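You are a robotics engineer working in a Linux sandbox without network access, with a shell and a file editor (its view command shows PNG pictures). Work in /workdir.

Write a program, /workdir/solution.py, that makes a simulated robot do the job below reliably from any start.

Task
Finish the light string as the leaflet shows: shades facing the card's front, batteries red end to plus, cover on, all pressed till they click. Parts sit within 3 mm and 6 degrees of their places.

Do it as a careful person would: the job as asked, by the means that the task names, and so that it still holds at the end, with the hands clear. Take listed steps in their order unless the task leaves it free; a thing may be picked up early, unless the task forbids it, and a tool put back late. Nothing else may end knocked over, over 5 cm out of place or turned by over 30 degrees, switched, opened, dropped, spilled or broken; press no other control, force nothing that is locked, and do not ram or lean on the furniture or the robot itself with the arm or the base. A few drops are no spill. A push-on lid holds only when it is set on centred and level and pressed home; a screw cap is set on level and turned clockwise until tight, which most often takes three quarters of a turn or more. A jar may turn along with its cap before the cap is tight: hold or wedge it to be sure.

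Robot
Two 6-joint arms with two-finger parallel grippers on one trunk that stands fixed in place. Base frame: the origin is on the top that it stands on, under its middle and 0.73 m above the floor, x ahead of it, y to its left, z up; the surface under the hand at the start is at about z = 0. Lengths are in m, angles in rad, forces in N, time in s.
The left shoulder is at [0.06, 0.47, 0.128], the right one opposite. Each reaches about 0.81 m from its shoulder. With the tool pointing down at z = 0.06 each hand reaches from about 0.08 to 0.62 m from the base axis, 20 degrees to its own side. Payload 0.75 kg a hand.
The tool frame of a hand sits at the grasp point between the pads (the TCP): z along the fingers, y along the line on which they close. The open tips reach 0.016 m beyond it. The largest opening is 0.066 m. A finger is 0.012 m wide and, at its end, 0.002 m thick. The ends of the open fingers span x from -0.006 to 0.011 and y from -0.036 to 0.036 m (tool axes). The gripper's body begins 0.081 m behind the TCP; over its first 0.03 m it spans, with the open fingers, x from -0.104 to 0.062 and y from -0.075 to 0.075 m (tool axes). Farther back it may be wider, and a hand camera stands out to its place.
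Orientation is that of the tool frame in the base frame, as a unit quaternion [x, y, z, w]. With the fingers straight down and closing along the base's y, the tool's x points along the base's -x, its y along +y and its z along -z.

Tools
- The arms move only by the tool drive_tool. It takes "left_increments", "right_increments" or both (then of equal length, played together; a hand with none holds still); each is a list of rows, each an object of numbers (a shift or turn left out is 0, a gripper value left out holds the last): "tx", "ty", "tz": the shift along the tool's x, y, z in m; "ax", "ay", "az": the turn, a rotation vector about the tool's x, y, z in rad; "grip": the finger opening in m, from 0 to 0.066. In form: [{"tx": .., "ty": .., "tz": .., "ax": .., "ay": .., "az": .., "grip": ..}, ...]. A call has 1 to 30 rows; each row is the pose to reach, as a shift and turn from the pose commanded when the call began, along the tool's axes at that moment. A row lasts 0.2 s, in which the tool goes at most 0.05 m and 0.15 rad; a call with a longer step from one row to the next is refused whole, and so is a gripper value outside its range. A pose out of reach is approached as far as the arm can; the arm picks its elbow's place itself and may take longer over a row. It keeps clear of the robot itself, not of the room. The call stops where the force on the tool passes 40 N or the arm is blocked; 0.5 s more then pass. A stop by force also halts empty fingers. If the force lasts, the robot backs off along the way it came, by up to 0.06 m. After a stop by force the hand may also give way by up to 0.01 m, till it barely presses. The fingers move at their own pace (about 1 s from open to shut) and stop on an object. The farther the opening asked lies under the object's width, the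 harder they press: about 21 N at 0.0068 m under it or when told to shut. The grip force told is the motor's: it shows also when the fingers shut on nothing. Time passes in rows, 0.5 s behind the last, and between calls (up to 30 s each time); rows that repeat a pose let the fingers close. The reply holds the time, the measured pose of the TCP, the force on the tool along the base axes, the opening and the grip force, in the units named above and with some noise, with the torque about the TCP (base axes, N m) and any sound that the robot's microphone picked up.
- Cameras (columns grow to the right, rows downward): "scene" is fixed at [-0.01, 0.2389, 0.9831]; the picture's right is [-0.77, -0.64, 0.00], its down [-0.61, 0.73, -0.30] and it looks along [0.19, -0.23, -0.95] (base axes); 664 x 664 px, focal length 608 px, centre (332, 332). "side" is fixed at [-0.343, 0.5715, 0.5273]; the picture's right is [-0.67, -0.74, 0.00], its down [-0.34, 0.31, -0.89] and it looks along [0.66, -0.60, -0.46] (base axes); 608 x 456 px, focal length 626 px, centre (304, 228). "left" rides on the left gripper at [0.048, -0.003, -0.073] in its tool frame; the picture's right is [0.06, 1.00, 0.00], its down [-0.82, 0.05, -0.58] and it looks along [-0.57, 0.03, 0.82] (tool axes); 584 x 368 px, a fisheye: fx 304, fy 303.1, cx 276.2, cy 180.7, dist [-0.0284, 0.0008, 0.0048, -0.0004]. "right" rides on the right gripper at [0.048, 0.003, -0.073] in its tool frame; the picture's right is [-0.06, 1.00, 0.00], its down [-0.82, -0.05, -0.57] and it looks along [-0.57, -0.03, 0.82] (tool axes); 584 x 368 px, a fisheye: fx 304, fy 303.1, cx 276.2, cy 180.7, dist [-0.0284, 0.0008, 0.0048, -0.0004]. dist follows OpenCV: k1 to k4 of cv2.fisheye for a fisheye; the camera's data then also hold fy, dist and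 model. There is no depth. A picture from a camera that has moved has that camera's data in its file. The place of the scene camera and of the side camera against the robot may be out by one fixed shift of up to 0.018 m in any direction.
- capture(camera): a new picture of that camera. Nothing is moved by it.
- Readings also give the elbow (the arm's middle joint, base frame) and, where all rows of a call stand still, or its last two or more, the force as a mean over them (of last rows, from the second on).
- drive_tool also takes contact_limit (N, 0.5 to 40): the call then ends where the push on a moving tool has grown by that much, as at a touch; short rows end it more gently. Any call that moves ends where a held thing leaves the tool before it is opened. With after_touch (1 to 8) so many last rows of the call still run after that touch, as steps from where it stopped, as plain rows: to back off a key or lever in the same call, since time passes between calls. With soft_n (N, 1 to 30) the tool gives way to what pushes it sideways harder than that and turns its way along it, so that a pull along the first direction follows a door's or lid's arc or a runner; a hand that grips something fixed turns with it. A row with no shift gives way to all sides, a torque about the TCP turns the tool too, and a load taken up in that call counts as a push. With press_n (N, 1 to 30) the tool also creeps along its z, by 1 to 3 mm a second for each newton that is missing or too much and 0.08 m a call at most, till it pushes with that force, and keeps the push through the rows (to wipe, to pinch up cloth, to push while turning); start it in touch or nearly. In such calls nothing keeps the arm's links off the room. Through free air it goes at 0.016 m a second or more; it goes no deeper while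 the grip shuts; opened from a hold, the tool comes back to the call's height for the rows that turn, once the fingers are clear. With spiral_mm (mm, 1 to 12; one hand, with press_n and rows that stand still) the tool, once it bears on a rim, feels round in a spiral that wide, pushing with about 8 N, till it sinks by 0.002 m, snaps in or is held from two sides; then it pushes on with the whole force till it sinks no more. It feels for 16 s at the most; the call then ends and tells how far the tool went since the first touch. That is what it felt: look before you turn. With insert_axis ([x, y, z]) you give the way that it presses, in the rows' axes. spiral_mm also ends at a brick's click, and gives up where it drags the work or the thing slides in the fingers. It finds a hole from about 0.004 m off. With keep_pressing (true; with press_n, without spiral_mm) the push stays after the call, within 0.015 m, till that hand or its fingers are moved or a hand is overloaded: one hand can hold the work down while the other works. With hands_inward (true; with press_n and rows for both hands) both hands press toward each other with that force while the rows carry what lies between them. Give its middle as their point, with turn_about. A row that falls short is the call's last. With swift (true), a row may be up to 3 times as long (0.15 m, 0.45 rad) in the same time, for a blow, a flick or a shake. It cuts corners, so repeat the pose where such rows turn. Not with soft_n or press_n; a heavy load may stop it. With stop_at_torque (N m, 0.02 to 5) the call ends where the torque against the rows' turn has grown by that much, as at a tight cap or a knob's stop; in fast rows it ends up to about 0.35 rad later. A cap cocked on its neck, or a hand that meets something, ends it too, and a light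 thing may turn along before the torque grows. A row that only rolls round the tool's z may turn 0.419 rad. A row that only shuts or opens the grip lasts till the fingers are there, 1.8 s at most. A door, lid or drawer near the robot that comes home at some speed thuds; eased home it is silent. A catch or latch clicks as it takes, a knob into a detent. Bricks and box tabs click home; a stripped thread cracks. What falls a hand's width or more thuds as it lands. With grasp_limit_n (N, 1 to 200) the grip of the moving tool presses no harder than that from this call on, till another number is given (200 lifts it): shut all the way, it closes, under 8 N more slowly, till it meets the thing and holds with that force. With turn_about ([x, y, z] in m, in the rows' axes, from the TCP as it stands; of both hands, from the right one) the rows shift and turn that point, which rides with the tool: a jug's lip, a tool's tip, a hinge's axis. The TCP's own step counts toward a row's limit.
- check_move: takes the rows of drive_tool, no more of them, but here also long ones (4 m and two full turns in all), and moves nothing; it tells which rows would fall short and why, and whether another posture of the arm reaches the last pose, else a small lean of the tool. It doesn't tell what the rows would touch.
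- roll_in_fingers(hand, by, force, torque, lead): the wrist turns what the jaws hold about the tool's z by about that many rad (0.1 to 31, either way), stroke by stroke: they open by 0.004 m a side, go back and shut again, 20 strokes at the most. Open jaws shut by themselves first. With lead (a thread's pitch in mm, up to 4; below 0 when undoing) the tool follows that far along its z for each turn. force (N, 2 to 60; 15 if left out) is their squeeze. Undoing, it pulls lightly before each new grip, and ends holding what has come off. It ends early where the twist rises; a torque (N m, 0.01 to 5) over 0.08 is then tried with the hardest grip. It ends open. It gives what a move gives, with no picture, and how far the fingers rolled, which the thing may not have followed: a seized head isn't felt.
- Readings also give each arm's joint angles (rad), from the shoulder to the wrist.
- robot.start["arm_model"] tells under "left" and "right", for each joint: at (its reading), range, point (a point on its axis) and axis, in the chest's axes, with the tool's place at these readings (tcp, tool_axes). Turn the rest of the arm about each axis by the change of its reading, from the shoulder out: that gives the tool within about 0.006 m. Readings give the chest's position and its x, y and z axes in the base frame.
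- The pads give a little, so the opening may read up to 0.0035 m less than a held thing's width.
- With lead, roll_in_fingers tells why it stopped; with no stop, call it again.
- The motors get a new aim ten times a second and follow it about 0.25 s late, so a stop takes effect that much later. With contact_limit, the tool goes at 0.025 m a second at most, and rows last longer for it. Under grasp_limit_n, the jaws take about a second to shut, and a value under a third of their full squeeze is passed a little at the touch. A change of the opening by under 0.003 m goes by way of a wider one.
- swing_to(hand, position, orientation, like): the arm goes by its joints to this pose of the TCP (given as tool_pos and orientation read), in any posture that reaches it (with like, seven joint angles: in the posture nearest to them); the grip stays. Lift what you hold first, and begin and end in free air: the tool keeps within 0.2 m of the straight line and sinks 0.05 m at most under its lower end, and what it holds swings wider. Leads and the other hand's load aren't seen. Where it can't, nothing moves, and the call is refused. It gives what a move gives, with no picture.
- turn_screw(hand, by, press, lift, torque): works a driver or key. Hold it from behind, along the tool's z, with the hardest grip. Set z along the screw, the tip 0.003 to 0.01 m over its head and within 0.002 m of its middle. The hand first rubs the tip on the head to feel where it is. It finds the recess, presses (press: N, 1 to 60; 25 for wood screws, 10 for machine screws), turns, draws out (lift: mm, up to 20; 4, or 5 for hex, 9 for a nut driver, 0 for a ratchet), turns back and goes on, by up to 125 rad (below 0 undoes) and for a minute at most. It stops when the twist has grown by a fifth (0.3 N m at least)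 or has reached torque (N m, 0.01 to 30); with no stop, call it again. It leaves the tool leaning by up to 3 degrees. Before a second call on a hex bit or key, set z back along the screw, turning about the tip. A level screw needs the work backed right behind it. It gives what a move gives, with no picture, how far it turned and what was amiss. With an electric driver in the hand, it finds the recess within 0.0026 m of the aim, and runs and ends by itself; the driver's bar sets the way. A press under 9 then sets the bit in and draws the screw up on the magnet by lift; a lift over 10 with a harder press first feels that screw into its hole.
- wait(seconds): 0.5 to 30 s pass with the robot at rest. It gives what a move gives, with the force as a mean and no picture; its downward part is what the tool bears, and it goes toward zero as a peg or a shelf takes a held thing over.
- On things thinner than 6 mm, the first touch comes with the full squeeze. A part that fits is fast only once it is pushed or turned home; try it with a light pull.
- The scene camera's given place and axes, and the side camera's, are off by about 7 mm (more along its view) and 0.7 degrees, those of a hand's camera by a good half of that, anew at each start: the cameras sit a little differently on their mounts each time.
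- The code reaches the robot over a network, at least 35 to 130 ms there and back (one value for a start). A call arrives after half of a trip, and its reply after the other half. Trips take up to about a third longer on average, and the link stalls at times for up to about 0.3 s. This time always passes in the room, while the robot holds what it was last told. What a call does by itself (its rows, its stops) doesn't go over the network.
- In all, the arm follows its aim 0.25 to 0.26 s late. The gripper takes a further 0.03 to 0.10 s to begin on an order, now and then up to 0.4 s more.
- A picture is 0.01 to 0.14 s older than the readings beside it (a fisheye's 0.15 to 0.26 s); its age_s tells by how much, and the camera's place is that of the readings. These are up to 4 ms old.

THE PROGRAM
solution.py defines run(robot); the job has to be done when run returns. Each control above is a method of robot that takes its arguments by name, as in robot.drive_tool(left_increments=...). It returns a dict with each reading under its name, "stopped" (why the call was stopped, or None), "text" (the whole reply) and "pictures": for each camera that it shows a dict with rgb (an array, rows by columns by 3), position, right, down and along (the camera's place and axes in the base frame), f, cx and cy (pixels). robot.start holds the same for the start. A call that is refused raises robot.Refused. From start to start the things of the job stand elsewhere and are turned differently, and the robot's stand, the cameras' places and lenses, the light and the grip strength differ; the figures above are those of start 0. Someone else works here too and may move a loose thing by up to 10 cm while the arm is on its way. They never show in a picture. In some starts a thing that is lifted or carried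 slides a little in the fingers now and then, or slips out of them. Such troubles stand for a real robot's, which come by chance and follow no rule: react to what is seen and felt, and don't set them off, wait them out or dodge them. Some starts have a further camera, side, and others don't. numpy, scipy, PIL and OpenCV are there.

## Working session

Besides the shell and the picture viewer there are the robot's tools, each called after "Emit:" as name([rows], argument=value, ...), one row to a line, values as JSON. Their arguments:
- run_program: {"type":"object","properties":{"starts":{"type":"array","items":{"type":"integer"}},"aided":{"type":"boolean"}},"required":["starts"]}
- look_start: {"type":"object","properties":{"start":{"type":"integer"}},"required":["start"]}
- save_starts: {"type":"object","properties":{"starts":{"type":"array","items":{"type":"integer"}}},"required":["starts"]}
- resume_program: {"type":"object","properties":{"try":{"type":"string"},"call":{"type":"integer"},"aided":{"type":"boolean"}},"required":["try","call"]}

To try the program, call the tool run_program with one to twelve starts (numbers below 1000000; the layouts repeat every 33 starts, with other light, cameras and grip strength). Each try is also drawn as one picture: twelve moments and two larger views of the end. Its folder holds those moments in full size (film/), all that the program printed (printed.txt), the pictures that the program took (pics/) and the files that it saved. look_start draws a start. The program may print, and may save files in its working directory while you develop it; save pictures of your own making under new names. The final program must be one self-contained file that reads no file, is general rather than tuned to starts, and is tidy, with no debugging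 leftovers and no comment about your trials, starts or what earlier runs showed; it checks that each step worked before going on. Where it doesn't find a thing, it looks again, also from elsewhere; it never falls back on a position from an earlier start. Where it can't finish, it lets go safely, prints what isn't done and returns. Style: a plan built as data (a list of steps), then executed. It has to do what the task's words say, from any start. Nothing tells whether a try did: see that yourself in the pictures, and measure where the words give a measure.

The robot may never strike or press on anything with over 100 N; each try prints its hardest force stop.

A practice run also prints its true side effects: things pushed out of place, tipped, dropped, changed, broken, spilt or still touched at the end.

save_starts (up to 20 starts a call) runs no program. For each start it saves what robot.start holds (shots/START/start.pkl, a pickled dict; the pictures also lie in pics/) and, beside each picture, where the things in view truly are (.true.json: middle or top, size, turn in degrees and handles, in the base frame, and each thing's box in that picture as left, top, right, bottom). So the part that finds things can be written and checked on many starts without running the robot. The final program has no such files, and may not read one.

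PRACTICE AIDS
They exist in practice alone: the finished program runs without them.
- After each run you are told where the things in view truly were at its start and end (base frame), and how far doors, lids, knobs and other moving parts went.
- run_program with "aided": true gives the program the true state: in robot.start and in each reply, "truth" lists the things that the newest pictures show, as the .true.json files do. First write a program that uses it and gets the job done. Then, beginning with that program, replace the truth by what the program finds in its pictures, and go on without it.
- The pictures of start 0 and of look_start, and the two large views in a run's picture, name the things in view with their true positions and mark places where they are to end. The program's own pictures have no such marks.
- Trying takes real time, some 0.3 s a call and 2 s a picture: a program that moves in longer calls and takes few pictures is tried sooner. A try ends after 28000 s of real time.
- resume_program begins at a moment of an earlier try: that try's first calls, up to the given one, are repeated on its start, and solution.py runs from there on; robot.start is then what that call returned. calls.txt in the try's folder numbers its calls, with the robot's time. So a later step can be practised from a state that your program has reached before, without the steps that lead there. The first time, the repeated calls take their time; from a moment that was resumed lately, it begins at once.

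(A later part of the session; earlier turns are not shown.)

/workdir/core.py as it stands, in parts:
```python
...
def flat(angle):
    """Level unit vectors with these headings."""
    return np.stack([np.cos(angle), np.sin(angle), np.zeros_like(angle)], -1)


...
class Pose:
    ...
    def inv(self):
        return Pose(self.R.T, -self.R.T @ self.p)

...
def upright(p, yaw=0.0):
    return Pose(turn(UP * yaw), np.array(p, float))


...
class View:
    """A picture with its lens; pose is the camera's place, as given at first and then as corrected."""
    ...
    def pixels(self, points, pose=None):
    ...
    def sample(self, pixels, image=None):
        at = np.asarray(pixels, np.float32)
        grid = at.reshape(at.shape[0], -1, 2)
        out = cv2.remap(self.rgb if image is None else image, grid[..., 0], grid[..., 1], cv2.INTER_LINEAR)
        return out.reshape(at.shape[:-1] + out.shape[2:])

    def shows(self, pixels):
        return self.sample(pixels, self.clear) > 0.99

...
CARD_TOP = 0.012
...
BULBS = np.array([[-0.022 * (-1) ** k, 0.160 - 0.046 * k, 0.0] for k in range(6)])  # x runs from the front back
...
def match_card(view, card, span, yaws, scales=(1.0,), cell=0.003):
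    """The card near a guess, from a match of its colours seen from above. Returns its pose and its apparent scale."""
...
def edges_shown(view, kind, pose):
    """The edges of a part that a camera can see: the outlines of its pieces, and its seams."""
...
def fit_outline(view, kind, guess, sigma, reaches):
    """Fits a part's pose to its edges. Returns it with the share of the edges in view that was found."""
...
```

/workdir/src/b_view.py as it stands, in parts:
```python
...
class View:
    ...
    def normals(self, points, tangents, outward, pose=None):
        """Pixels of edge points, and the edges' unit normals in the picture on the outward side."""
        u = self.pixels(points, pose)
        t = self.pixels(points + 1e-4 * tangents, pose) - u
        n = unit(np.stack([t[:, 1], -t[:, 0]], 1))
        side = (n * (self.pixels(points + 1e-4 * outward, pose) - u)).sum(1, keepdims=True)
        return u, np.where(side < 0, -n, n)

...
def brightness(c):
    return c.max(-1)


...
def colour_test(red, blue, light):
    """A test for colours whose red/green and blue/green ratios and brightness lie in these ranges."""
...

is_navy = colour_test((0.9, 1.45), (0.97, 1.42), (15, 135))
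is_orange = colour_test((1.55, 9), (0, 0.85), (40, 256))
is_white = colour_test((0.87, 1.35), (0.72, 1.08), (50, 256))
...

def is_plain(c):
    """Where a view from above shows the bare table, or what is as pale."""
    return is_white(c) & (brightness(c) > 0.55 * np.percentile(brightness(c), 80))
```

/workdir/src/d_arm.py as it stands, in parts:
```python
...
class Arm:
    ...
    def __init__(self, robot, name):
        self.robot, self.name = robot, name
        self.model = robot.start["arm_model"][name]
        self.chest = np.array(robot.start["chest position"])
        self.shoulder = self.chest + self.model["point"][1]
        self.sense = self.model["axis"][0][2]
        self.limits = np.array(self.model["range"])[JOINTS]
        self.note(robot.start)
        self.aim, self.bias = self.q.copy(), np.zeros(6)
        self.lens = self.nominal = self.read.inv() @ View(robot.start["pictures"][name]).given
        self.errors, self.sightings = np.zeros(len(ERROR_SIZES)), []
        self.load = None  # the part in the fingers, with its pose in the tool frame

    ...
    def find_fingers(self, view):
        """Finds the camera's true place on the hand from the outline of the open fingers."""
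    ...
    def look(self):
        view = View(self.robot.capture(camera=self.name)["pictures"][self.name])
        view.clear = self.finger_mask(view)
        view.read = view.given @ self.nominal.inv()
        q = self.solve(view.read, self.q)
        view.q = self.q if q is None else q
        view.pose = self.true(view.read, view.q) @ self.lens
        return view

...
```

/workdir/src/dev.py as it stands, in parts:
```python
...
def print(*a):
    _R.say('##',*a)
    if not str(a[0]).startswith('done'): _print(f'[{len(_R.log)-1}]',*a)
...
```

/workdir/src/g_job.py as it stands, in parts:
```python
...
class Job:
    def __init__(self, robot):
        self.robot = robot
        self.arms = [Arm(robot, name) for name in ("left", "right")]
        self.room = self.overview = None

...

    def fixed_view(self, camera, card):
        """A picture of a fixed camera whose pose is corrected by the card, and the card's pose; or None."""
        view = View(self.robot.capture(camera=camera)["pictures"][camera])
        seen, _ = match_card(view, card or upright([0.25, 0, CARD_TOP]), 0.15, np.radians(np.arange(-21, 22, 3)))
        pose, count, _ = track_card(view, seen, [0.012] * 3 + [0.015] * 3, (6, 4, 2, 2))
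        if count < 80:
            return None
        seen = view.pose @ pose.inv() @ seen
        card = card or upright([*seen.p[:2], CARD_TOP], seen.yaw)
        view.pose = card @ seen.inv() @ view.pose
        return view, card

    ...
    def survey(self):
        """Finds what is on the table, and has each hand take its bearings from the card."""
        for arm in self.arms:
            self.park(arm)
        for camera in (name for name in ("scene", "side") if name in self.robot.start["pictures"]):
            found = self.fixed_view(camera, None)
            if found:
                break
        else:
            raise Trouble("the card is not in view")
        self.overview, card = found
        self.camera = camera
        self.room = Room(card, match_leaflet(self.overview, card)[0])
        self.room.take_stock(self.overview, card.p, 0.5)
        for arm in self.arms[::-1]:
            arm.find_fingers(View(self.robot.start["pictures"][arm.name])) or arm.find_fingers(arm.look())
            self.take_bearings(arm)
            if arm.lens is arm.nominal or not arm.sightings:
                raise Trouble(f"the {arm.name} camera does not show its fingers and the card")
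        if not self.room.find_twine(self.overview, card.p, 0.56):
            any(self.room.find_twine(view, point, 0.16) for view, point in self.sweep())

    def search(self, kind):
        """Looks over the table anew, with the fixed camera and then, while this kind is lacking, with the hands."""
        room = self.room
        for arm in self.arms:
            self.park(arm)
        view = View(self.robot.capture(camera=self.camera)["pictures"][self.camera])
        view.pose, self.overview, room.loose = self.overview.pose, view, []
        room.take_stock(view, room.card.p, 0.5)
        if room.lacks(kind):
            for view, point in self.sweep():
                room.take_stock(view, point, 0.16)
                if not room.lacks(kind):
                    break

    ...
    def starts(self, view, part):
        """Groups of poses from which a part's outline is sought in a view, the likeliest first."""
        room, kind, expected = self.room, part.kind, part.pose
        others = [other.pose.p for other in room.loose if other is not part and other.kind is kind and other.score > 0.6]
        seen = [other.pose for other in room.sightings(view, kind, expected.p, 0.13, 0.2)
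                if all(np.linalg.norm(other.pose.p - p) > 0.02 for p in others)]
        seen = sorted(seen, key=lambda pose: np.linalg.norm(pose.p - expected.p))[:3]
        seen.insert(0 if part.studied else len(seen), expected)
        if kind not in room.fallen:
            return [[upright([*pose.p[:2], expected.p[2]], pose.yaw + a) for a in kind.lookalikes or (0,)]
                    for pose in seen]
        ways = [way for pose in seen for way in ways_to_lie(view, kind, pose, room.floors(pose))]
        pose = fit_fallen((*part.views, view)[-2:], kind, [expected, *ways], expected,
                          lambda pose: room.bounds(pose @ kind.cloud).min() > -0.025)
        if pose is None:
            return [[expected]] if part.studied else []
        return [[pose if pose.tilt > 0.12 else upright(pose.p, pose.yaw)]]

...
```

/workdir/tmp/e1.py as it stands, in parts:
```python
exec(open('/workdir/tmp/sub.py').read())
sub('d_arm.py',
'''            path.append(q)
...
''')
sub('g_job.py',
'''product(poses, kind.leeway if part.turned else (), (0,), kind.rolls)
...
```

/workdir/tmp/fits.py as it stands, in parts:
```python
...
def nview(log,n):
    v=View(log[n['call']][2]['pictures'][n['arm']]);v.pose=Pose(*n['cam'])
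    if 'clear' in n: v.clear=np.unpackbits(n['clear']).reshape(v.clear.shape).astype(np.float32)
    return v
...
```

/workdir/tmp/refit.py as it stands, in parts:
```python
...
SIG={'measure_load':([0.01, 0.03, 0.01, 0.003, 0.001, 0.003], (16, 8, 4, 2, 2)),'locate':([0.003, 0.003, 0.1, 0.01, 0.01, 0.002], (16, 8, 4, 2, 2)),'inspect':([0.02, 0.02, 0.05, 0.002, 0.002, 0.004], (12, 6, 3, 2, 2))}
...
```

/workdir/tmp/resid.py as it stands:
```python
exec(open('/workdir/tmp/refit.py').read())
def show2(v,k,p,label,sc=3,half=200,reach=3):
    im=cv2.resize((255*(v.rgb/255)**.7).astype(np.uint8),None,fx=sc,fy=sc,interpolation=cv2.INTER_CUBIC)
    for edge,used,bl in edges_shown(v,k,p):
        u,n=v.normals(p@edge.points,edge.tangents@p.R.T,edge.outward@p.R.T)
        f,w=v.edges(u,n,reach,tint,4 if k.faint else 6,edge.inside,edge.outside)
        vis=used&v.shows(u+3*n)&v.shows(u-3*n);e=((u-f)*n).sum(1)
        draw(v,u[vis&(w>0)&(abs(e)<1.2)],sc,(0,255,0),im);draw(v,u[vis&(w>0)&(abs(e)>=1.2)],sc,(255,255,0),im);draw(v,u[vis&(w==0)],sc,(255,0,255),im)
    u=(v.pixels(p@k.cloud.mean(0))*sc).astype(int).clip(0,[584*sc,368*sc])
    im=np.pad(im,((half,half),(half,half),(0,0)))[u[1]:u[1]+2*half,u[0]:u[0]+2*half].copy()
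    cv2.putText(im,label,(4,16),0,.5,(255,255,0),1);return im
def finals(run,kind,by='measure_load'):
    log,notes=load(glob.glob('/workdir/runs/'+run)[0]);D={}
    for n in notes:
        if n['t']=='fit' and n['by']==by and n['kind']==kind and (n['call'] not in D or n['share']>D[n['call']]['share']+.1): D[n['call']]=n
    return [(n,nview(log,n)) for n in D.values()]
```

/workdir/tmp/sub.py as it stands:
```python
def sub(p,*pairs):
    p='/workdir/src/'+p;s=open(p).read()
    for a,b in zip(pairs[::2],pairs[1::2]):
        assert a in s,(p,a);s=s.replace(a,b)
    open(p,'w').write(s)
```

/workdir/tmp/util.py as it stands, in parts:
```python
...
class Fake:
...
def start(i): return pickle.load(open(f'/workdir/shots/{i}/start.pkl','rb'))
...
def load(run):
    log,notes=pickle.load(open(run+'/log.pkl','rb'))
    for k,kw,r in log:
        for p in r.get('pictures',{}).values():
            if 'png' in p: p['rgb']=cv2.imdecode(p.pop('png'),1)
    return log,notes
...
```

```bash
cd /workdir; cat tmp/t.sh; . tmp/t.sh; grep -n "" runs/027_start2021/trace.txt | sed -n '/\[23[0-9]\]/,/\[33[0-9]\]/p' | cut -c1-220 | head -70; cat tmp/loc2.py; cat tmp/refit.py
```

```text
t () 
{ 
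    awk -v a=$2 -v b=$3 '{n=substr($1,2)+0; if(n>=a&&n<=b)print}' runs/$1/trace.txt | grep -v "  card" | cut -c1-${4:-230}
}
105:[231]   grip 0.0462 -> 0.0462 tool [253.9 -35.6  42.9] Fz -0.1
106:[232]   let go [248.1 -36.3  17. ] yaw -0.1
107:[235]    card 177 [-0.3 -0.8  0.1 -0.6  0.5 -0.2]
108:[235]    fit inspect ghost share 0.92 moved [ 0.8 36.8 -6.4 -2.   0.2  1. ] at [246.6 -36.2  17. ]
109:[235]    face shown 0.83 turn 0.3 yaw 0.0
110:[235] INSPECT [ 0.   0.  -0.8 -2.   0.2  1. ]
111:[235] ## done: fit a ghost on bulb 5
112:[235] STUDY left cauldron [144.6 327.6   0. ] yaw 0.0
113:[241]    card 0 [0. 0. 0. 0. 0. 0.]
114:[241]    locate True cauldron share 0.63 moved [ 0.   0.3 -0.5 -0.7] at [144.9 327.1  -0.7] yaw 0.0
115:[251] PICK cauldron [144.9 327.1  -0.7] yaw 0.0 left [144.9 327.1  -0.7] yaw -30.0 [0. 0. 0. 0.]
116:[254]    card 78 [ 5.1  7.2  1.4 -0.3  1.7  2. ]
117:[254]    locate True cauldron share 0.62 moved [ 0.  -1.6  1.7  1.1] at [143.3 328.9   0.4] yaw -30.0
118:[260]   lower False left 1.0 miss [ 0.5  0.3 -1. ] z [29.2 27.3 25.1] Fz [1.2 2.3 2.6]
119:[262]   grip 0 -> 0.0369 tool [146.3 327.5  24.4] Fz -0.3
120:[263] SET_ON left [248.5  55.6  16. ] yaw 0.1 
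121:[266] ## fit a cauldron on bulb 3: the cauldron is not in the fingers as it should be
122:[266] RECOVER
123:[267] SET_DOWN left left
124:[275]   lower False left 18.2 miss [  0.   -1.  -18.2] z [48.  44.3 44.3] Fz [ 0.3  4.8 10. ]
125:[277]   grip 0.049 -> 0.0493 tool [123.4 160.8  41.3] Fz -0.2
126:[278]   let go [119.9 161.   18.2] yaw 0.1
127:[282]    card 165 [ 1.7 -1.6 -1.6 -1.  -0.3  0.1]
128:[285]    card 170 [-3.9 -0.2 -0.4  0.2  0.4 -0.3]
129:[290]    card 239 [-0.3 -3.2  0.4 -0.7 -0.1 -0.4]
130:[293]    card 264 [-0.5  2.4 -1.   0.3  0.4  0.1]
131:[293] STUDY left cauldron [119.9 161.    0. ] yaw 0.1
132:[298]    card 104 [ 5.7 -7.   2.2 -0.6  1.4 -2.9]
133:[298]    locate True cauldron share 0.66 moved [ 0.  -1.4 -0.3 -1.6] at [118.6 160.7  -1.6] yaw 0.1
134:[301]    card 83 [ 7.1 -0.5 -2.4  1.5 -1.3  2.7]
135:[301]    locate True cauldron share 0.70 moved [ 0.  -1.1 -0.6  0.9] at [117.5 160.2  -0.8] yaw 0.1
136:[302] PICK cauldron [117.5 160.2  -0.8] yaw 0.1 left [117.5 160.2  -0.8] yaw 0.1 [0. 0. 0. 0.]
137:[305]    card 98 [ 1.9  1.   0.5  0.4 -0.5 -0.4]
138:[305]    locate True cauldron share 0.66 moved [-0.   0.4  0.5  0.2] at [117.9 160.7  -0.6] yaw 0.1
139:[322]   lower False left 3.6 miss [-0.7 -0.3 -3.6] z [39.6 37.3 35.2 33.8 31.3 29.9] Fz [1.3 1.8 1.1 2.4 2.3 2.1]
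140:[324]   grip 0 -> 0.0365 tool [121.7 161.   26.1] Fz -1.0
141:[325] SET_ON left [248.5  55.6  16. ] yaw 0.1 
142:[328] ## fit a cauldron on bulb 3: the cauldron is not in the fingers as it should be
143:[328] RECOVER
144:[329] SET_DOWN left left
145:[342]   lower False left 2.8 miss [-0.5  0.4 -2.8] z [47.7 44.8 41.3 38.5 36.2 33.2 30.6 29.7] Fz [ 2.   1.3  1.5  2.1  3.   2.4  1.2 13.9]
146:[344]   grip 0.050499999999999996 -> 0.0504 tool [124.1 159.4  25.9] Fz -0.7
147:[345]   let go [120.4 159.6   2.8] yaw 0.2
148:[349]    card 166 [ 4.2 -0.3  0.7 -0.1 -3.9  0.7]
149:[352]    card 168 [-5.5 -1.3 -0.1 -0.1  0.9 -0.4]
150:[357]    card 252 [ 0.6 -1.7  1.  -0.4 -0.5 -0.1]
151:[360]    card 270 [-0.4  2.7 -1.   0.5  0.4  0. ]
152:[360] STUDY left cauldron [120.4 159.6   0. ] yaw 0.2
153:[365]    card 100 [ 5.1 -6.7  0.5 -1.   2.3 -3.4]
154:[365]    locate True cauldron share 0.62 moved [ 0.   0.2  0.1 -1.1] at [120.6 159.7  -1.1] yaw 0.2
155:[368]    card 80 [ 9.   2.2 -2.4  2.  -1.4  1.7]
156:[368]    locate True cauldron share 0.68 moved [-0.  -0.7 -0.4  0.6] at [119.9 159.4  -0.5] yaw 0.2
157:[369] PICK cauldron [119.9 159.4  -0.5] yaw 0.2 left [119.9 159.4  -0.5] yaw 0.2 [0. 0. 0. 0.]
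158:[372]    card 103 [ 1.9  0.2  2.6  0.3 -1.1 -0.2]
159:[372]    locate True cauldron share 0.55 moved [-0.   0.2  0.2 -0.1] at [120.1 159.6  -0.6] yaw 0.2
160:[383]   lower False left 0.6 miss [-0.2 -0.2 -0.6] z [40.3 37.6 36.2 33.6 31.5 29.6 27. ] Fz [2.2 0.9 0.9 2.6 2.2 1.4 1.8]
161:[385]   grip 0 -> 0.0362 tool [124.4 158.8  23. ] Fz -0.1
162:[386] SET_ON left [248.5  55.6  16. ] yaw 0.1 
163:[389] ## fit a cauldron on bulb 3: the cauldron is not in the fingers as it should be
164:[389] RECOVER
165:[390] SET_DOWN left left
166:[404]   lower False left -0.1 miss [-0.6 -0.1  0.1] z [48.2 45.4 40.9 40.  36.3 34.2 31.3 27.3 26.8] Fz [ 1.3  1.7  0.6  2.2  1.2  1.6  2.1  2.3 12.3]
167:[406]   grip 0.0502 -> 0.0503 tool [122.6 160.6  23.3] Fz -0.6
168:[407]   let go [120.7 160.1  -0.1] yaw -0.2
169:[411]    card 161 [ 0.3  0.9 -1.   0.2 -2.7  0. ]
170:[414]    card 164 [-2.5 -2.   0.4 -0.2  0.3 -0.1]
171:[419]    card 247 [ 0.1 -2.9  0.7 -0.4 -0.3 -0.2]
172:[422]    card 268 [-0.1  2.7 -1.1  0.1  0.4  0. ]
173:[422] STUDY left cauldron [120.7 160.1   0. ] yaw -0.2
174:[427]    card 104 [ 4.  -3.8  0.8 -0.6  1.  -1.9]
# loc2.py RUN:call,call ... : crops with the best fit of each picture
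import sys
ARGS=sys.argv[1:]
exec(open('/workdir/tmp/resid.py').read())
K={k.name:k for k in KINDS};ims=[]
for a in ARGS:
    RUN,calls=a.split(':');log,notes=load(glob.glob('/workdir/runs/'+RUN)[0])
    for c in map(int,calls.split(',')):
        N=[n for n in notes if n['t']=='fit' and n['call']==c]
        if N:
            n=max(N,key=lambda n:n['share']);v=nview(log,n)
            ims.append(show2(v,K[n['kind']],Pose(*n['pose']),f"{RUN[9:]} {c} {n['by'][:4]} {n['share']:.2f}",sc=2,half=150))
        else:
            im=list(log[c][2]['pictures'].values())[0]['rgb'];s=300/max(im.shape[:2]);im=cv2.resize(im,None,fx=s,fy=s,interpolation=cv2.INTER_AREA);cv2.putText(im,f'{RUN[9:]} {c}',(4,16),0,.5,(255,255,0),1);ims.append(im)
sheet(ims,5)
import sys
__name__='x'
exec(open('/workdir/tmp/fits.py').read())
SIG={'measure_load':([0.01, 0.03, 0.01, 0.003, 0.001, 0.003], (16, 8, 4, 2, 2)),'locate':([0.003, 0.003, 0.1, 0.01, 0.01, 0.002], (16, 8, 4, 2, 2)),'inspect':([0.02, 0.02, 0.05, 0.002, 0.002, 0.004], (12, 6, 3, 2, 2))}
def show(v,k,p,label,sc=2,half=170):
    pts=np.vstack([p@e.points[u] for e,u,_ in edges_shown(v,k,p)])
    im=draw(v,v.pixels(pts),sc);u=(v.pixels(p@k.cloud.mean(0))*sc).astype(int).clip(0,[584*sc,368*sc])
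    im=np.pad(im,((half,half),(half,half),(0,0)))[u[1]:u[1]+2*half,u[0]:u[0]+2*half].copy()
    im=(255*(im/255)**.7).astype(np.uint8)
    cv2.putText(im,label,(4,16),0,.5,(255,255,0),1);return im
def each(runs,kind,by):
    for run in sorted(g for a in runs for g in glob.glob(f'/workdir/runs/{a}*')):
        log,notes=load(run)
        for n in notes:
            if n['t']=='fit' and n['kind']==kind and n['by']==by: yield run[-11:],n,nview(log,n)
```

```bash
cd /workdir; rm -f tmp/a.png; python3 tmp/loc2.py 027_start2021:241,254,266,275,328,389 ; cat tmp/resid.py tmp/fits.py tmp/util.py; python3 - <<'E'
exec(open('/workdir/tmp/resid.py').read())
log,notes=load('/workdir/runs/027_start2021')
for c in (266,328,389):
    print(c,[round(n['share'],2) for n in notes if n['t']=='fit' and n['call']==c])
im=list(log[266][2]['pictures'].values())[0]['rgb']
cv2.imwrite('/workdir/tmp/b.png',cv2.resize(im,None,fx=2,fy=2)[...,::-1])
E
```

```text
exec(open('/workdir/tmp/refit.py').read())
def show2(v,k,p,label,sc=3,half=200,reach=3):
    im=cv2.resize((255*(v.rgb/255)**.7).astype(np.uint8),None,fx=sc,fy=sc,interpolation=cv2.INTER_CUBIC)
    for edge,used,bl in edges_shown(v,k,p):
        u,n=v.normals(p@edge.points,edge.tangents@p.R.T,edge.outward@p.R.T)
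        f,w=v.edges(u,n,reach,tint,4 if k.faint else 6,edge.inside,edge.outside)
        vis=used&v.shows(u+3*n)&v.shows(u-3*n);e=((u-f)*n).sum(1)
        draw(v,u[vis&(w>0)&(abs(e)<1.2)],sc,(0,255,0),im);draw(v,u[vis&(w>0)&(abs(e)>=1.2)],sc,(255,255,0),im);draw(v,u[vis&(w==0)],sc,(255,0,255),im)
    u=(v.pixels(p@k.cloud.mean(0))*sc).astype(int).clip(0,[584*sc,368*sc])
    im=np.pad(im,((half,half),(half,half),(0,0)))[u[1]:u[1]+2*half,u[0]:u[0]+2*half].copy()
    cv2.putText(im,label,(4,16),0,.5,(255,255,0),1);return im
def finals(run,kind,by='measure_load'):
    log,notes=load(glob.glob('/workdir/runs/'+run)[0]);D={}
    for n in notes:
        if n['t']=='fit' and n['by']==by and n['kind']==kind and (n['call'] not in D or n['share']>D[n['call']]['share']+.1): D[n['call']]=n
    return [(n,nview(log,n)) for n in D.values()]
# usage: fits.py run [by] [kind] [calls..]: overlay of fitted outlines
exec(open('/workdir/tmp/util.py').read())
KD={k.name:k for k in KINDS}
def nview(log,n):
    v=View(log[n['call']][2]['pictures'][n['arm']]);v.pose=Pose(*n['cam'])
    if 'clear' in n: v.clear=np.unpackbits(n['clear']).reshape(v.clear.shape).astype(np.float32)
    return v
def crop(v,k,p,sc=3,half=200,label=''):
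    pts=np.vstack([p@outline(v,cl,p)[0] for cl,_ in k.pieces])
    im=draw(v,v.pixels(pts),sc);u=(v.pixels(p@k.cloud.mean(0))*sc).astype(int)
    im=np.pad(im,((half,half),(half,half),(0,0)))[u[1]:u[1]+2*half,u[0]:u[0]+2*half].copy()
    im=np.clip(im.astype(np.float32)*1.5,0,255).astype(np.uint8)
    cv2.putText(im,label,(4,16),0,.5,(255,255,0),1);return im
if __name__=='__main__':
    run=glob.glob(f'/workdir/runs/{sys.argv[1]}*')[0];log,notes=load(run)
    sel=sys.argv[2:]
    ims=[]
    for n in notes:
        if n['t']=='fit' and all((n['kind'].startswith(s) or n['by'].startswith(s) or (s[0].isdigit() and int(s.split('-')[0])<=n['call']<=int(s.split('-')[-1]))) for s in sel):
            ims.append(crop(nview(log,n),KD[n['kind']],Pose(*n['pose']),2 if n['kind']=='cover' else 3 if n['by']!='measure_load' else 2,label=f"{n['call']} {n['by']} {n['share']:.2f}"))
    sheet(ims[:12],4)
import sys; sys.path.insert(0,'/workdir')
from core import *
import pickle,json,glob
np.set_printoptions(suppress=True,linewidth=170,precision=2)
class Fake:
    class Refused(Exception): pass
    def __init__(s,st): s.start=st
def start(i): return pickle.load(open(f'/workdir/shots/{i}/start.pkl','rb'))
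def pic(f):
    d=json.load(open(f[:-4]+'.json'));d['rgb']=cv2.imread(f)[...,::-1];return d
def load(run):
    log,notes=pickle.load(open(run+'/log.pkl','rb'))
    for k,kw,r in log:
        for p in r.get('pictures',{}).values():
            if 'png' in p: p['rgb']=cv2.imdecode(p.pop('png'),1)
    return log,notes
def draw(v,pts,sc=2,col=(0,255,255),im=None,box=None):
    if im is None: im=cv2.resize(v.rgb.clip(0,255).astype(np.uint8),None,fx=sc,fy=sc,interpolation=cv2.INTER_CUBIC)
    for u in np.reshape(pts,(-1,2)):
        if np.isfinite(u).all() and abs(u).max()<3000: cv2.circle(im,tuple(((u+.5)*sc*16-8).astype(int).tolist()),14,col,-1,cv2.LINE_AA,4)
    return im
def sheet(ims,n,f='/workdir/tmp/a.png'):
    h=max(i.shape[0] for i in ims);w=max(i.shape[1] for i in ims);r=(len(ims)+n-1)//n
    S=np.zeros((r*h,n*w,3),np.uint8)
    for k,im in enumerate(ims): S[k//n*h:k//n*h+im.shape[0],k%n*w:k%n*w+im.shape[1]]=im
    cv2.imwrite(f,S[...,::-1])
def things(i):
    out=[]
    for f in sorted(glob.glob(f'/workdir/shots/{i}/pics/*.true.json')):
        for t in json.load(open(f))['things']:
            if not any(o['name']==t['name'] and np.allclose(o['centre'],t['centre'],atol=.004) for o in out): out.append(t)
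    return out
def named(i,n): return [t for t in things(i) if n in t['name']]
266 [np.float64(0.24), np.float64(0.25), np.float64(0.27), np.float64(0.2), np.float64(0.29), np.float64(0.1), np.float64(0.09), np.float64(0.16), np.float64(0.09), np.float64(0.11), np.float64(0.09), np.float64(0.12), np.float64(0.08), np.float64(0.11)]
328 [np.float64(0.29), np.float64(0.29), np.float64(0.27), np.float64(0.29), np.float64(0.22), np.float64(0.27), np.float64(0.1), np.float64(0.1), np.float64(0.12), np.float64(0.12), np.float64(0.08), np.float64(0.11), np.float64(0.1), np.float64(0.13)]
389 [np.float64(0.27), np.float64(0.27), np.float64(0.32), np.float64(0.33), np.float64(0.13), np.float64(0.31), np.float64(0.13), np.float64(0.1), np.float64(0.09), np.float64(0.07), np.float64(0.11), np.float64(0.1), np.float64(0.1), np.float64(0.11)]Traceback (most recent call last):
  File "/workdir/tmp/loc2.py", line 14, in <module>
    im=list(log[c][2]['pictures'].values())[0]['rgb'];s=300/max(im.shape[:2]);im=cv2.resize(im,None,fx=s,fy=s,interpolation=cv2.INTER_AREA);cv2.putText(im,f'{RUN[9:]} {c}',(4,16),0,.5,(255,255,0),1);ims.append(im)
       ~~~~~~~~~~~~~~~~~~~~~~~~~~~~~~~~~~~~^^^
IndexError: list index out of range
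```

View /workdir/tmp/a.png

```text
The path /workdir/tmp/a.png does not exist. Please provide a valid path.
```

View /workdir/tmp/b.png

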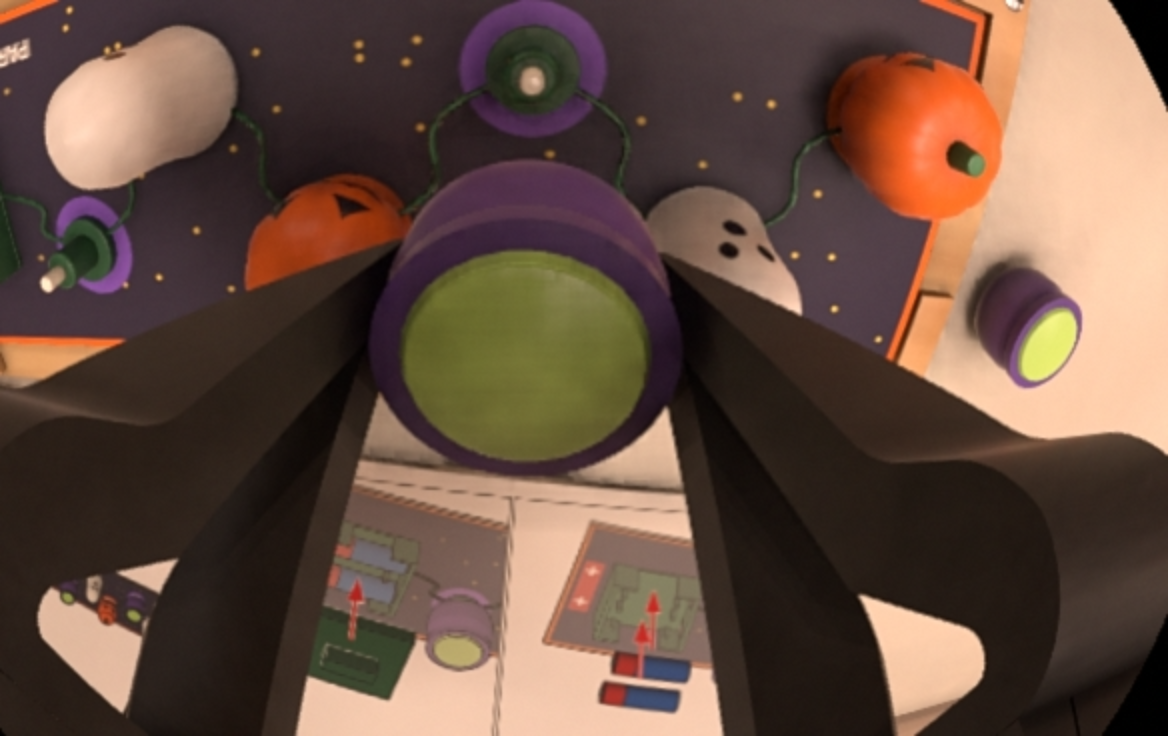

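```bash
cd /workdir; cat > tmp/cast.py <<'E'
exec(open('/workdir/tmp/resid.py').read())
log,notes=load('/workdir/runs/027_start2021')
im=list(log[266][2]['pictures'].values())[0]['rgb'].astype(float)
for name,(x,y) in dict(lime=(262,178),lime2=(230,170),lime3=(262,140),rim=(262,118),side=(262,92),rim2=(195,175),table=(555,100),navy=(330,40),ghost=(75,50),pump=(450,70),lime_far=(524,172)).items():
    c=im[y-3:y+4,x-3:x+4].mean((0,1));print(name,c.round(),'r/g %.2f b/g %.2f'%((c[0]+1)/(c[1]+1),(c[2]+1)/(c[1]+1)))
E
python3 tmp/cast.py; ls runs | wc -l; ls runs | sed 's/_start.*//' | uniq -c | tr '\n' ' '; ls shots | wc -l
```

```text
lime [117. 116.  54.] r/g 1.01 b/g 0.46
lime2 [104. 105.  44.] r/g 1.00 b/g 0.43
lime3 [116. 116.  53.] r/g 1.00 b/g 0.47
rim [61. 38. 61.] r/g 1.59 b/g 1.59
side [84. 50. 76.] r/g 1.66 b/g 1.51
rim2 [45. 26. 42.] r/g 1.67 b/g 1.57
table [255. 208. 174.] r/g 1.22 b/g 0.83
navy [65. 51. 52.] r/g 1.28 b/g 1.03
ghost [191. 152. 129.] r/g 1.25 b/g 0.85
pump [237.  93.  34.] r/g 2.52 b/g 0.37
lime_far [234. 238. 116.] r/g 0.98 b/g 0.49
120
      1 004       2 005       1 006       1 007       1 008       1 009       1 010       4 011       1 012       6 013      12 014       5 015       6 016       4 017       4 018       6 019      12 020       8 023       8 024      12 025      12 026      12 027 80
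```

```bash
cd /workdir; cat > tmp/cast2.py <<'E'
exec(open('/workdir/tmp/util.py').read())
rows=[]
seen=set()
for run in sorted(glob.glob('/workdir/runs/0[12]*')):
    st=run.split('start')[-1]
    if st in seen: continue
    try: log,notes=pickle.load(open(run+'/log.pkl','rb'))
    except Exception: continue
    N=[n for n in notes if isinstance(n,dict) and n.get('t')=='card']
    if not N: continue
    seen.add(st);done=set()
    for n in N:
        cam=n['arm'] or 'scene'
        if cam in done or n['count']<100: continue
        P=log[n['call']][2]['pictures']
        if cam not in P: continue
        done.add(cam)
        p=dict(P[cam]);p['rgb']=cv2.imdecode(p['png'],1);v=View(p);v.pose=Pose(*n['cam']);card=Pose(*n['card'])
        def col(pts):
            u=v.pixels(card@pts);ok=v.shows(u)
            return np.median(v.sample(u)[ok],0) if ok.sum()>5 else np.full(3,np.nan)
        g=np.mgrid[-.05:.051:.01,-.09:.18:.01,0:1].reshape(3,-1).T
        ring=lambda k:np.vstack([BULBS[j]+.0135*flat(np.arange(24)*.26) for j in (k,k+3)])
        c=v.rgb.reshape(-1,3);m=(c.max(1)<250)&(c.min(1)>60)&(c[:,0]<1.6*c[:,1])&(c[:,2]>.6*c[:,1])
        rows.append((st,cam,np.median(c[m]/c[m][:,1:2],0),np.median(c[m][:,1]),col(g),col(ring(0)),col(ring(1)),col(ring(2)),(c.max(1)>=250).mean()))
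pickle.dump(rows,open('/workdir/tmp/cast.pkl','wb'))
R=lambda c:np.log([c[0]/c[1],c[2]/c[1]])
for cam in('scene','left','right'):
    S=[r for r in rows if r[1]==cam];T=np.array([R(r[2]) for r in S])
    print(cam,len(S),'table',np.exp(T.mean(0)),'sd',T.std(0)*100,'min',np.exp(T.min(0)),'max',np.exp(T.max(0)),'level',np.percentile([r[3] for r in S],[0,50,100]),'sat',np.percentile([r[8] for r in S],[50,90,100]))
    for k,name in zip((4,5,6,7),('navy','orange','white','purple')):
        X=np.array([R(r[k]) for r in S]);print('   ',name,np.exp(np.nanmedian(X,0)),'sd',np.nanstd(X,0)*100,'after',np.nanstd(X-T,0)*100,'level',np.nanpercentile([r[k].max() for r in S],[0,50,100]))
print([(r[0],r[1],r[2].round(2)) for r in rows if r[0]=='2021'])
E
python3 tmp/cast2.py
```

```text
scene 75 table [1.1  0.88] sd [3.21 2.53] min [1.01 0.83] max [1.21 0.94] level [113. 144. 170.] sat [0.   0.   0.01]
    navy [1.09 1.08] sd [3.41 3.03] after [0.9  1.45] level [61.19 72.78 90.19]
    orange [1.87 0.61] sd [4.53 5.45] after [4.51 5.25] level [164.22 197.92 234.1 ]
    white [1.05 0.95] sd [2.68 2.17] after [1.65 1.07] level [179.56 215.78 254.54]
    purple [1.31 1.71] sd [4.17 4.37] after [3.29 3.23] level [116.87 145.88 182.75]
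left 75 table [1.09 0.88] sd [3.15 2.34] min [1.01 0.82] max [1.26 0.92] level [129. 155. 180.] sat [0.   0.   0.23]
    navy [1.1  1.13] sd [3.8  3.25] after [1.35 2.09] level [40.42 54.56 76.71]
    orange [1.49 0.65] sd [18.22 15.39] after [17.52 14.76] level [ 46.48  67.39 173.01]
    white [1.05 0.94] sd [3.65 5.45] after [2.59 4.66] level [ 39.85 183.89 249.37]
    purple [1.23 1.27] sd [11.82 35.95] after [11.51 35.8 ] level [ 30.4   76.24 147.3 ]
right 75 table [1.11 0.87] sd [2.27 2.39] min [1.03 0.82] max [1.18 0.91] level [ 99. 123. 154.] sat [0.   0.   0.01]
    navy [1.11 1.09] sd [3.11 9.31] after [1.56 9.01] level [34.63 62.   80.22]
    orange [1.4  0.64] sd [19.99 21.55] after [19.96 21.26] level [ 22.12  69.45 218.12]
    white [1.04 0.93] sd [8.15 7.16] after [7.55 6.74] level [ 22.76 184.35 245.27]
    purple [1.21 1.1 ] sd [ 9.51 37.16] after [ 8.97 37.27] level [ 20.87  54.98 161.39]
[('2021', 'scene', array([1.02, 1.  , 0.92], dtype=float32)), ('2021', 'right', array([1.11, 1.  , 0.89], dtype=float32)), ('2021', 'left', array([1.26, 1.  , 0.83], dtype=float32))]
```

```bash
cd /workdir; cat > tmp/cast3.py <<'E'
exec(open('/workdir/tmp/util.py').read())
def est(rgb):
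    c=rgb[::3,::3].reshape(-1,3).astype(np.float32)
    c=c[(c.max(1)<250)&(c.min(1)>50)]
    r=c/c[:,1:2]
    m=(r[:,0]<1.5)&(r[:,0]>.8)&(r[:,2]>.65)&(r[:,2]<1.15)
    return np.median(r[m],0)[[0,2]],np.median(c[m][:,1]),m.sum()/(rgb.size/27)
ref={(r[0],r[1]):r for r in pickle.load(open('/workdir/tmp/cast.pkl','rb'))}
D={}
for run in sorted(glob.glob('/workdir/runs/02[057]*')):
    st=run.split('start')[-1]
    log,notes=pickle.load(open(run+'/log.pkl','rb'))
    for cam in('left','right','scene'):
        E=[est(cv2.imdecode(r['pictures'][cam]['png'],1)) for k,kw,r in log if cam in r.get('pictures',{})]
        A=np.array([e[0] for e in E]);L=np.array([e[1] for e in E])
        D.setdefault(cam,[]).append(np.r_[np.log(A[0]/np.median(A,0))*100,A.std(0)*100,L[0],L.min(),L.max(),E[0][2]])
        if st in('2021','59'):print(st,cam,A[0],np.median(A,0),L.round())
for cam,X in D.items():
    X=np.array(X);print(cam,'mean',X.mean(0),'\n  sd',X.std(0),'\n  min',X.min(0),'\n  max',X.max(0))
E
python3 tmp/cast3.py
```

```text
59 left [1.08 0.91] [1.08 0.91] [193. 175. 173. 171. 169. 182. 183. 172. 174. 158. 164. 182. 162. 185. 185. 168. 188. 170. 185. 172. 157. 159. 170. 144.]
59 right [1.1  0.91] [1.09 0.91] [118. 121. 129. 116. 114. 124. 126. 153. 159. 143. 133. 134. 139. 131. 143. 144. 137. 128. 134. 123. 112. 142. 150. 152. 134. 143. 133. 130. 125. 138. 142. 138. 144.
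 138. 124. 120. 134. 140. 144. 129.]
59 scene [1.15 0.89] [1.15 0.89] [124. 129. 130.]
2021 left [1.23 0.83] [1.24 0.83] [182. 144. 165. 153. 152. 166. 166. 154. 171. 160. 147. 142. 169. 181. 164. 122. 148. 171. 172. 163. 157. 155. 154. 153. 175. 176. 152. 152. 163. 153. 161. 161. 158.
 156. 136. 157. 158. 160. 161. 175. 157. 143. 150. 154. 149. 166. 170.]
2021 right [1.09 0.92] [1.11 0.9 ] [147. 132. 119. 134. 119. 129. 112. 138. 126. 112. 117. 112. 134. 129. 126. 122. 126. 120. 118. 130. 120. 130. 126.]
2021 scene [1.02 0.92] [1.02 0.92] [149. 165.]
left mean [ -0.4    0.17   0.53   0.41 164.39 126.25 172.     0.66] 
  sd [ 0.26  0.43  0.07  0.17 13.85 10.3  12.23  0.04] 
  min [ -0.91  -0.61   0.38   0.2  138.   104.   149.     0.56] 
  max [  0.26   1.22   0.75   0.87 193.   153.   200.     0.72]
right mean [ -0.4    0.36   0.86   1.02 134.11 105.89 147.17   0.62] 
  sd [ 1.18  1.33  0.11  0.28 15.4   7.11  9.79  0.04] 
  min [ -1.8   -2.84   0.68   0.59  89.    89.   122.     0.56] 
  max [  2.75   2.77   1.13   1.64 166.   119.   166.     0.71]
scene mean [  0.01   0.02   0.06   0.04 136.72 136.72 143.22   0.65] 
  sd [ 0.12  0.07  0.06  0.03 11.13 11.13 12.7   0.04] 
  min [ -0.61  -0.13   0.     0.   108.   108.   108.     0.56] 
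  max [  0.17   0.23   0.33   0.12 155.   155.   167.     0.71]
```

```bash
cd /workdir; cat > tmp/e.py <<'E'
exec(open('/workdir/tmp/sub.py').read())
sub('b_view.py','''def is_plain(c):
    """Where a view from above shows the bare table, or what is as pale."""
    return is_white(c) & (brightness(c) > 0.55 * np.percentile(brightness(c), 80))
''','''def is_plain(c):
    """Where a view from above shows the bare table, or what is as pale."""
    return is_white(c) & (brightness(c) > 0.55 * np.percentile(brightness(c), 80))


class Camera:
    """Takes pictures, and rids them of the colour cast that they show on the table."""

    def __init__(self, robot, name):
        self.robot, self.name, self.casts = robot, name, []
        self.first = self.balanced(robot.start)

    def look(self):
        return self.balanced(self.robot.capture(camera=self.name))

    def balanced(self, reply):
        view = View(reply["pictures"][self.name])
        colours = view.rgb[::3, ::3].reshape(-1, 3)
        pale = colours[is_pale(colours)]
        if len(pale) > 0.05 * len(colours):
            self.casts.append(np.median(pale / pale[:, 1:2], 0) / TABLE_HUE)
        if self.casts:
            view.rgb = np.minimum(view.rgb / np.median(self.casts, 0).astype(np.float32), 255)
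        return view
''','''is_navy = colour''','''TABLE_HUE = np.array([1.1, 1.0, 0.88])  # red, green and blue of the table top in a picture with no cast
is_pale = colour_test((0.8, 1.5), (0.65, 1.15), (60, 250))
is_navy = colour''')
sub('d_arm.py','''        self.lens = self.nominal = self.read.inv() @ View(robot.start["pictures"][name]).given
''','''        self.camera = Camera(robot, name)
        self.lens = self.nominal = self.read.inv() @ self.camera.first.given
''','''View(self.robot.capture(camera=self.name)["pictures"][self.name])''','self.camera.look()')
sub('g_job.py','''        view = View(self.robot.capture(camera=camera)["pictures"][camera])
        seen, _ = match_card(view, card or upright([0.25, 0, CARD_TOP]), 0.15''','''        view = camera.look()
        seen, _ = match_card(view, upright([0.25, 0, CARD_TOP]), 0.15''',
'def fixed_view(self, camera, card):','def fixed_view(self, camera):',
'card = card or upright([*seen.p[:2], CARD_TOP], seen.yaw)','card = upright([*seen.p[:2], CARD_TOP], seen.yaw)',
'''        for camera in (name for name in ("scene", "side") if name in self.robot.start["pictures"]):
            found = self.fixed_view(camera, None)
''','''        for name in (name for name in ("scene", "side") if name in self.robot.start["pictures"]):
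            self.camera = Camera(self.robot, name)
            found = self.fixed_view(self.camera)
''','''        self.camera = camera
''','',
'''            arm.find_fingers(View(self.robot.start["pictures"][arm.name])) or arm.find_fingers(arm.look())
''','''            if not arm.find_fingers(arm.camera.first):
                arm.find_fingers(arm.look())
''','''View(self.robot.capture(camera=self.camera)["pictures"][self.camera])''','self.camera.look()',
'self.room = self.overview = None','self.room = self.camera = self.overview = None')
E
cat tmp/sub.py; python3 tmp/e.py; ./build.sh exp/none.py
cat > tmp/cast4.py <<'E'
import sys
ARGS=sys.argv[1:]
exec(open('/workdir/tmp/resid.py').read())
OUT=[]
for run in sorted(g for a in ARGS for g in glob.glob(f'/workdir/runs/{a}*')):
    log,notes=load(run);rob=Fake(log[0][2]);cams={c:Camera(rob,c) for c in('left','right')};V={}
    for i,(k,kw,r) in enumerate(log):
        if k=='capture' and kw['camera'] in cams: V[i]=cams[kw['camera']].balanced(r)
    D={}
    for n in notes:
        if n['t']=='fit' and n['by']!='fit_fallen' and n['call']:
            key=(n['call'],n['by'],n['kind'])
            if key not in D or n['share']>D[key]['share']+.1: D[key]=n
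    for n in D.values():
        v=nview(log,n);k=KD[n['kind']];by=n['by'];sig,re=SIG[by]
        if by=='measure_load' and k.profile: sig=[.03]+sig[1:]
        if by=='locate' and not k.lookalikes: sig=sig[:2]+[.001]+sig[3:]
        raw=fit_outline(v,k,Pose(*n['guess']),sig,re)[1]
        v.rgb=V[n['call']].rgb
        p,bal=fit_outline(v,k,Pose(*n['guess']),sig,re)
        cols=[]
        if bal>.45:
          for j,(e,used,_) in enumerate(edges_shown(v,k,p)):
            u,nn=v.normals(p@e.points,e.tangents@p.R.T,e.outward@p.R.T);ok=used&v.shows(u+3*nn)&v.shows(u-3*nn)
            if ok.sum()>4: cols.append((j,v.sample(u-2.5*nn)[ok]))
        OUT.append((run[14:],n['call'],by,k.name,raw,bal,cols))
pickle.dump(OUT,open(f'/workdir/tmp/cast4_{ARGS[0]}.pkl','wb'))
E
(python3 tmp/cast4.py 027 014 & python3 tmp/cast4.py 025 020; wait)
cat > tmp/cast5.py <<'E'
import pickle,glob,numpy as np
np.set_printoptions(suppress=True,linewidth=170,precision=2)
O=[o for f in glob.glob('/workdir/tmp/cast4_*.pkl') for o in pickle.load(open(f,'rb'))]
for by in('locate','measure_load','inspect'):
    for k in('pumpkin','ghost','cauldron','battery','cover'):
        X=[o for o in O if o[2]==by and o[3]==k and not o[0].startswith('014')];A=np.array([o[4:6] for o in X])
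        print(by,k,len(A),'raw',np.percentile(A[:,0],[0,2,10,50]),'bal',np.percentile(A[:,1],[0,2,10,50]),[(o[0][9:],o[1]) for o in X if o[5]<(.5 if by=='measure_load' else .6)][:6])
E
python3 tmp/cast5.py
```

```text
def sub(p,*pairs):
    p='/workdir/src/'+p;s=open(p).read()
    for a,b in zip(pairs[::2],pairs[1::2]):
        assert a in s,(p,a);s=s.replace(a,b)
    open(p,'w').write(s)
locate pumpkin 197 raw [0.69 0.75 0.76 0.83] bal [0.69 0.74 0.76 0.83] []
locate ghost 187 raw [0.11 0.64 0.74 0.84] bal [0.12 0.67 0.75 0.84] [('2005', 155)]
locate cauldron 186 raw [0.   0.54 0.64 0.83] bal [0.   0.58 0.69 0.84] [('2007', 430), ('2007', 466), ('2007', 470), ('2009', 265)]
locate battery 158 raw [0.73 0.88 0.93 0.97] bal [0.72 0.88 0.93 0.97] []
locate cover 101 raw [0.69 0.76 0.81 0.91] bal [0.68 0.76 0.85 0.92] []
measure_load pumpkin 159 raw [0.5  0.59 0.68 0.74] bal [0.61 0.64 0.69 0.74] []
measure_load ghost 147 raw [0.69 0.86 0.89 0.96] bal [0.71 0.86 0.9  0.96] []
measure_load cauldron 183 raw [0.24 0.29 0.71 0.84] bal [0.5  0.68 0.73 0.84] [('2007', 450)]
measure_load battery 146 raw [0.82 0.88 0.93 0.98] bal [0.87 0.89 0.94 0.98] []
measure_load cover 113 raw [0.57 0.73 0.82 0.91] bal [0.62 0.76 0.82 0.92] []
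inspect pumpkin 72 raw [0.65 0.66 0.69 0.78] bal [0.62 0.65 0.7  0.79] []
inspect ghost 72 raw [0.85 0.86 0.88 0.9 ] bal [0.84 0.85 0.87 0.9 ] []
inspect cauldron 70 raw [0.79 0.81 0.85 0.93] bal [0.81 0.81 0.85 0.94] []
inspect battery 70 raw [0.81 0.84 0.86 0.91] bal [0.83 0.85 0.86 0.91] []
inspect cover 35 raw [0.69 0.7  0.73 0.76] bal [0.69 0.7  0.73 0.76] []
```

```bash
cd /workdir; cat > tmp/cast6.py <<'E'
import pickle,glob,numpy as np
np.set_printoptions(suppress=True,linewidth=170,precision=2)
O=[o for f in glob.glob('/workdir/tmp/cast4_*.pkl') for o in pickle.load(open(f,'rb'))]
D={}
for o in O:
    for j,c in o[6]:
        g=c[:,1]+1;D.setdefault((o[3],j),[]).append(np.percentile(np.c_[(c[:,0]+1)/g,(c[:,2]+1)/g,c.max(1)],[20,80],axis=0))
for k in sorted(D):
    A=np.array(D[k]);print(k,len(A),' | '.join('%s %s..%s'%(n,np.percentile(A[:,0,i],[.5,5]),np.percentile(A[:,1,i],[95,99.5])) for i,n in enumerate(('r','b','v'))))
E
python3 tmp/cast6.py; grep -n "= colour_test" src/b_view.py
```

```text
('battery', 0) 510 r [0.63 0.65]..[0.83 0.85] | b [1.42 1.45]..[1.66 1.69] | v [39.12 45.25]..[120.7  132.05]
('battery', 1) 280 r [0.77 0.8 ]..[3.73 3.94] | b [0.63 0.68]..[1.56 1.6 ] | v [58.44 64.14]..[143.13 152.96]
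('battery', 2) 510 r [0.55 0.56]..[0.79 0.83] | b [1.34 1.41]..[1.69 1.72] | v [44.01 48.98]..[140.42 154.74]
('battery', 3) 510 r [0.58 0.62]..[0.9  0.96] | b [1.42 1.48]..[1.81 1.86] | v [34.29 44.41]..[122.64 136.19]
('battery', 4) 510 r [2.81 2.99]..[4.03 4.3 ] | b [0.62 0.65]..[0.87 0.89] | v [48.24 55.79]..[145.64 156.79]
('cauldron', 0) 581 r [1.15 1.24]..[1.67 1.76] | b [1.03 1.22]..[2.03 2.23] | v [27.7  32.21]..[105.65 123.04]
('cauldron', 1) 579 r [0.86 0.86]..[0.95 1.39] | b [0.46 0.47]..[0.55 1.59] | v [59.99 64.96]..[186.08 203.43]
('cauldron', 2) 5 r [1.14 1.15]..[1.42 1.42] | b [1.03 1.03]..[1.76 1.76] | v [55.75 56.94]..[161.73 170.89]
('cover', 0) 338 r [0.6  0.64]..[0.87 0.89] | b [0.59 0.6 ]..[0.85 0.87] | v [29.25 36.21]..[ 99.67 114.31]
('cover', 1) 96 r [0.59 0.62]..[0.71 0.81] | b [0.57 0.6 ]..[0.7 0.8] | v [24.87 37.32]..[67.68 76.58]
('cover', 2) 95 r [0.45 0.48]..[0.88 0.94] | b [0.51 0.56]..[0.75 0.79] | v [13.75 17.36]..[48.1  53.95]
('cover', 3) 35 r [0.36 0.38]..[0.69 0.71] | b [0.42 0.45]..[0.62 0.63] | v [ 6.32 12.82]..[40.22 44.44]
('cover', 4) 338 r [0.55 0.6 ]..[0.82 0.84] | b [0.57 0.6 ]..[0.82 0.83] | v [ 9.94 25.76]..[86.86 98.08]
('ghost', 0) 554 r [1.07 1.07]..[1.17 1.19] | b [0.84 0.85]..[0.94 0.95] | v [65.13 75.86]..[201.61 224.66]
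('pumpkin', 0) 569 r [1.65 1.7 ]..[2.63 2.73] | b [0.34 0.37]..[0.76 0.77] | v [57.21 70.18]..[202.13 226.59]
('pumpkin', 1) 569 r [0.6  0.63]..[1.03 1.33] | b [0.31 0.42]..[0.67 0.77] | v [22.53 26.9 ]..[109.13 126.56]
137:is_pale = colour_test((0.8, 1.5), (0.65, 1.15), (60, 250))
138:is_navy = colour_test((0.9, 1.45), (0.97, 1.42), (15, 135))
139:is_orange = colour_test((1.55, 9), (0, 0.85), (40, 256))
140:is_white = colour_test((0.87, 1.35), (0.72, 1.08), (50, 256))
141:is_purple = colour_test((1.15, 2.2), (1.32, 3), (18, 256))
142:is_lime = colour_test((0.7, 1.02), (0.2, 0.75), (55, 256))
143:is_green = colour_test((0.3, 0.93), (0.3, 1.0), (12, 125))
144:is_blue = colour_test((0.2, 0.93), (1.17, 3), (22, 256))
145:is_red = colour_test((2.4, 20), (0.45, 1.5), (25, 256))
146:is_tan = colour_test((1.15, 1.6), (0.52, 0.785), (30, 256))
```

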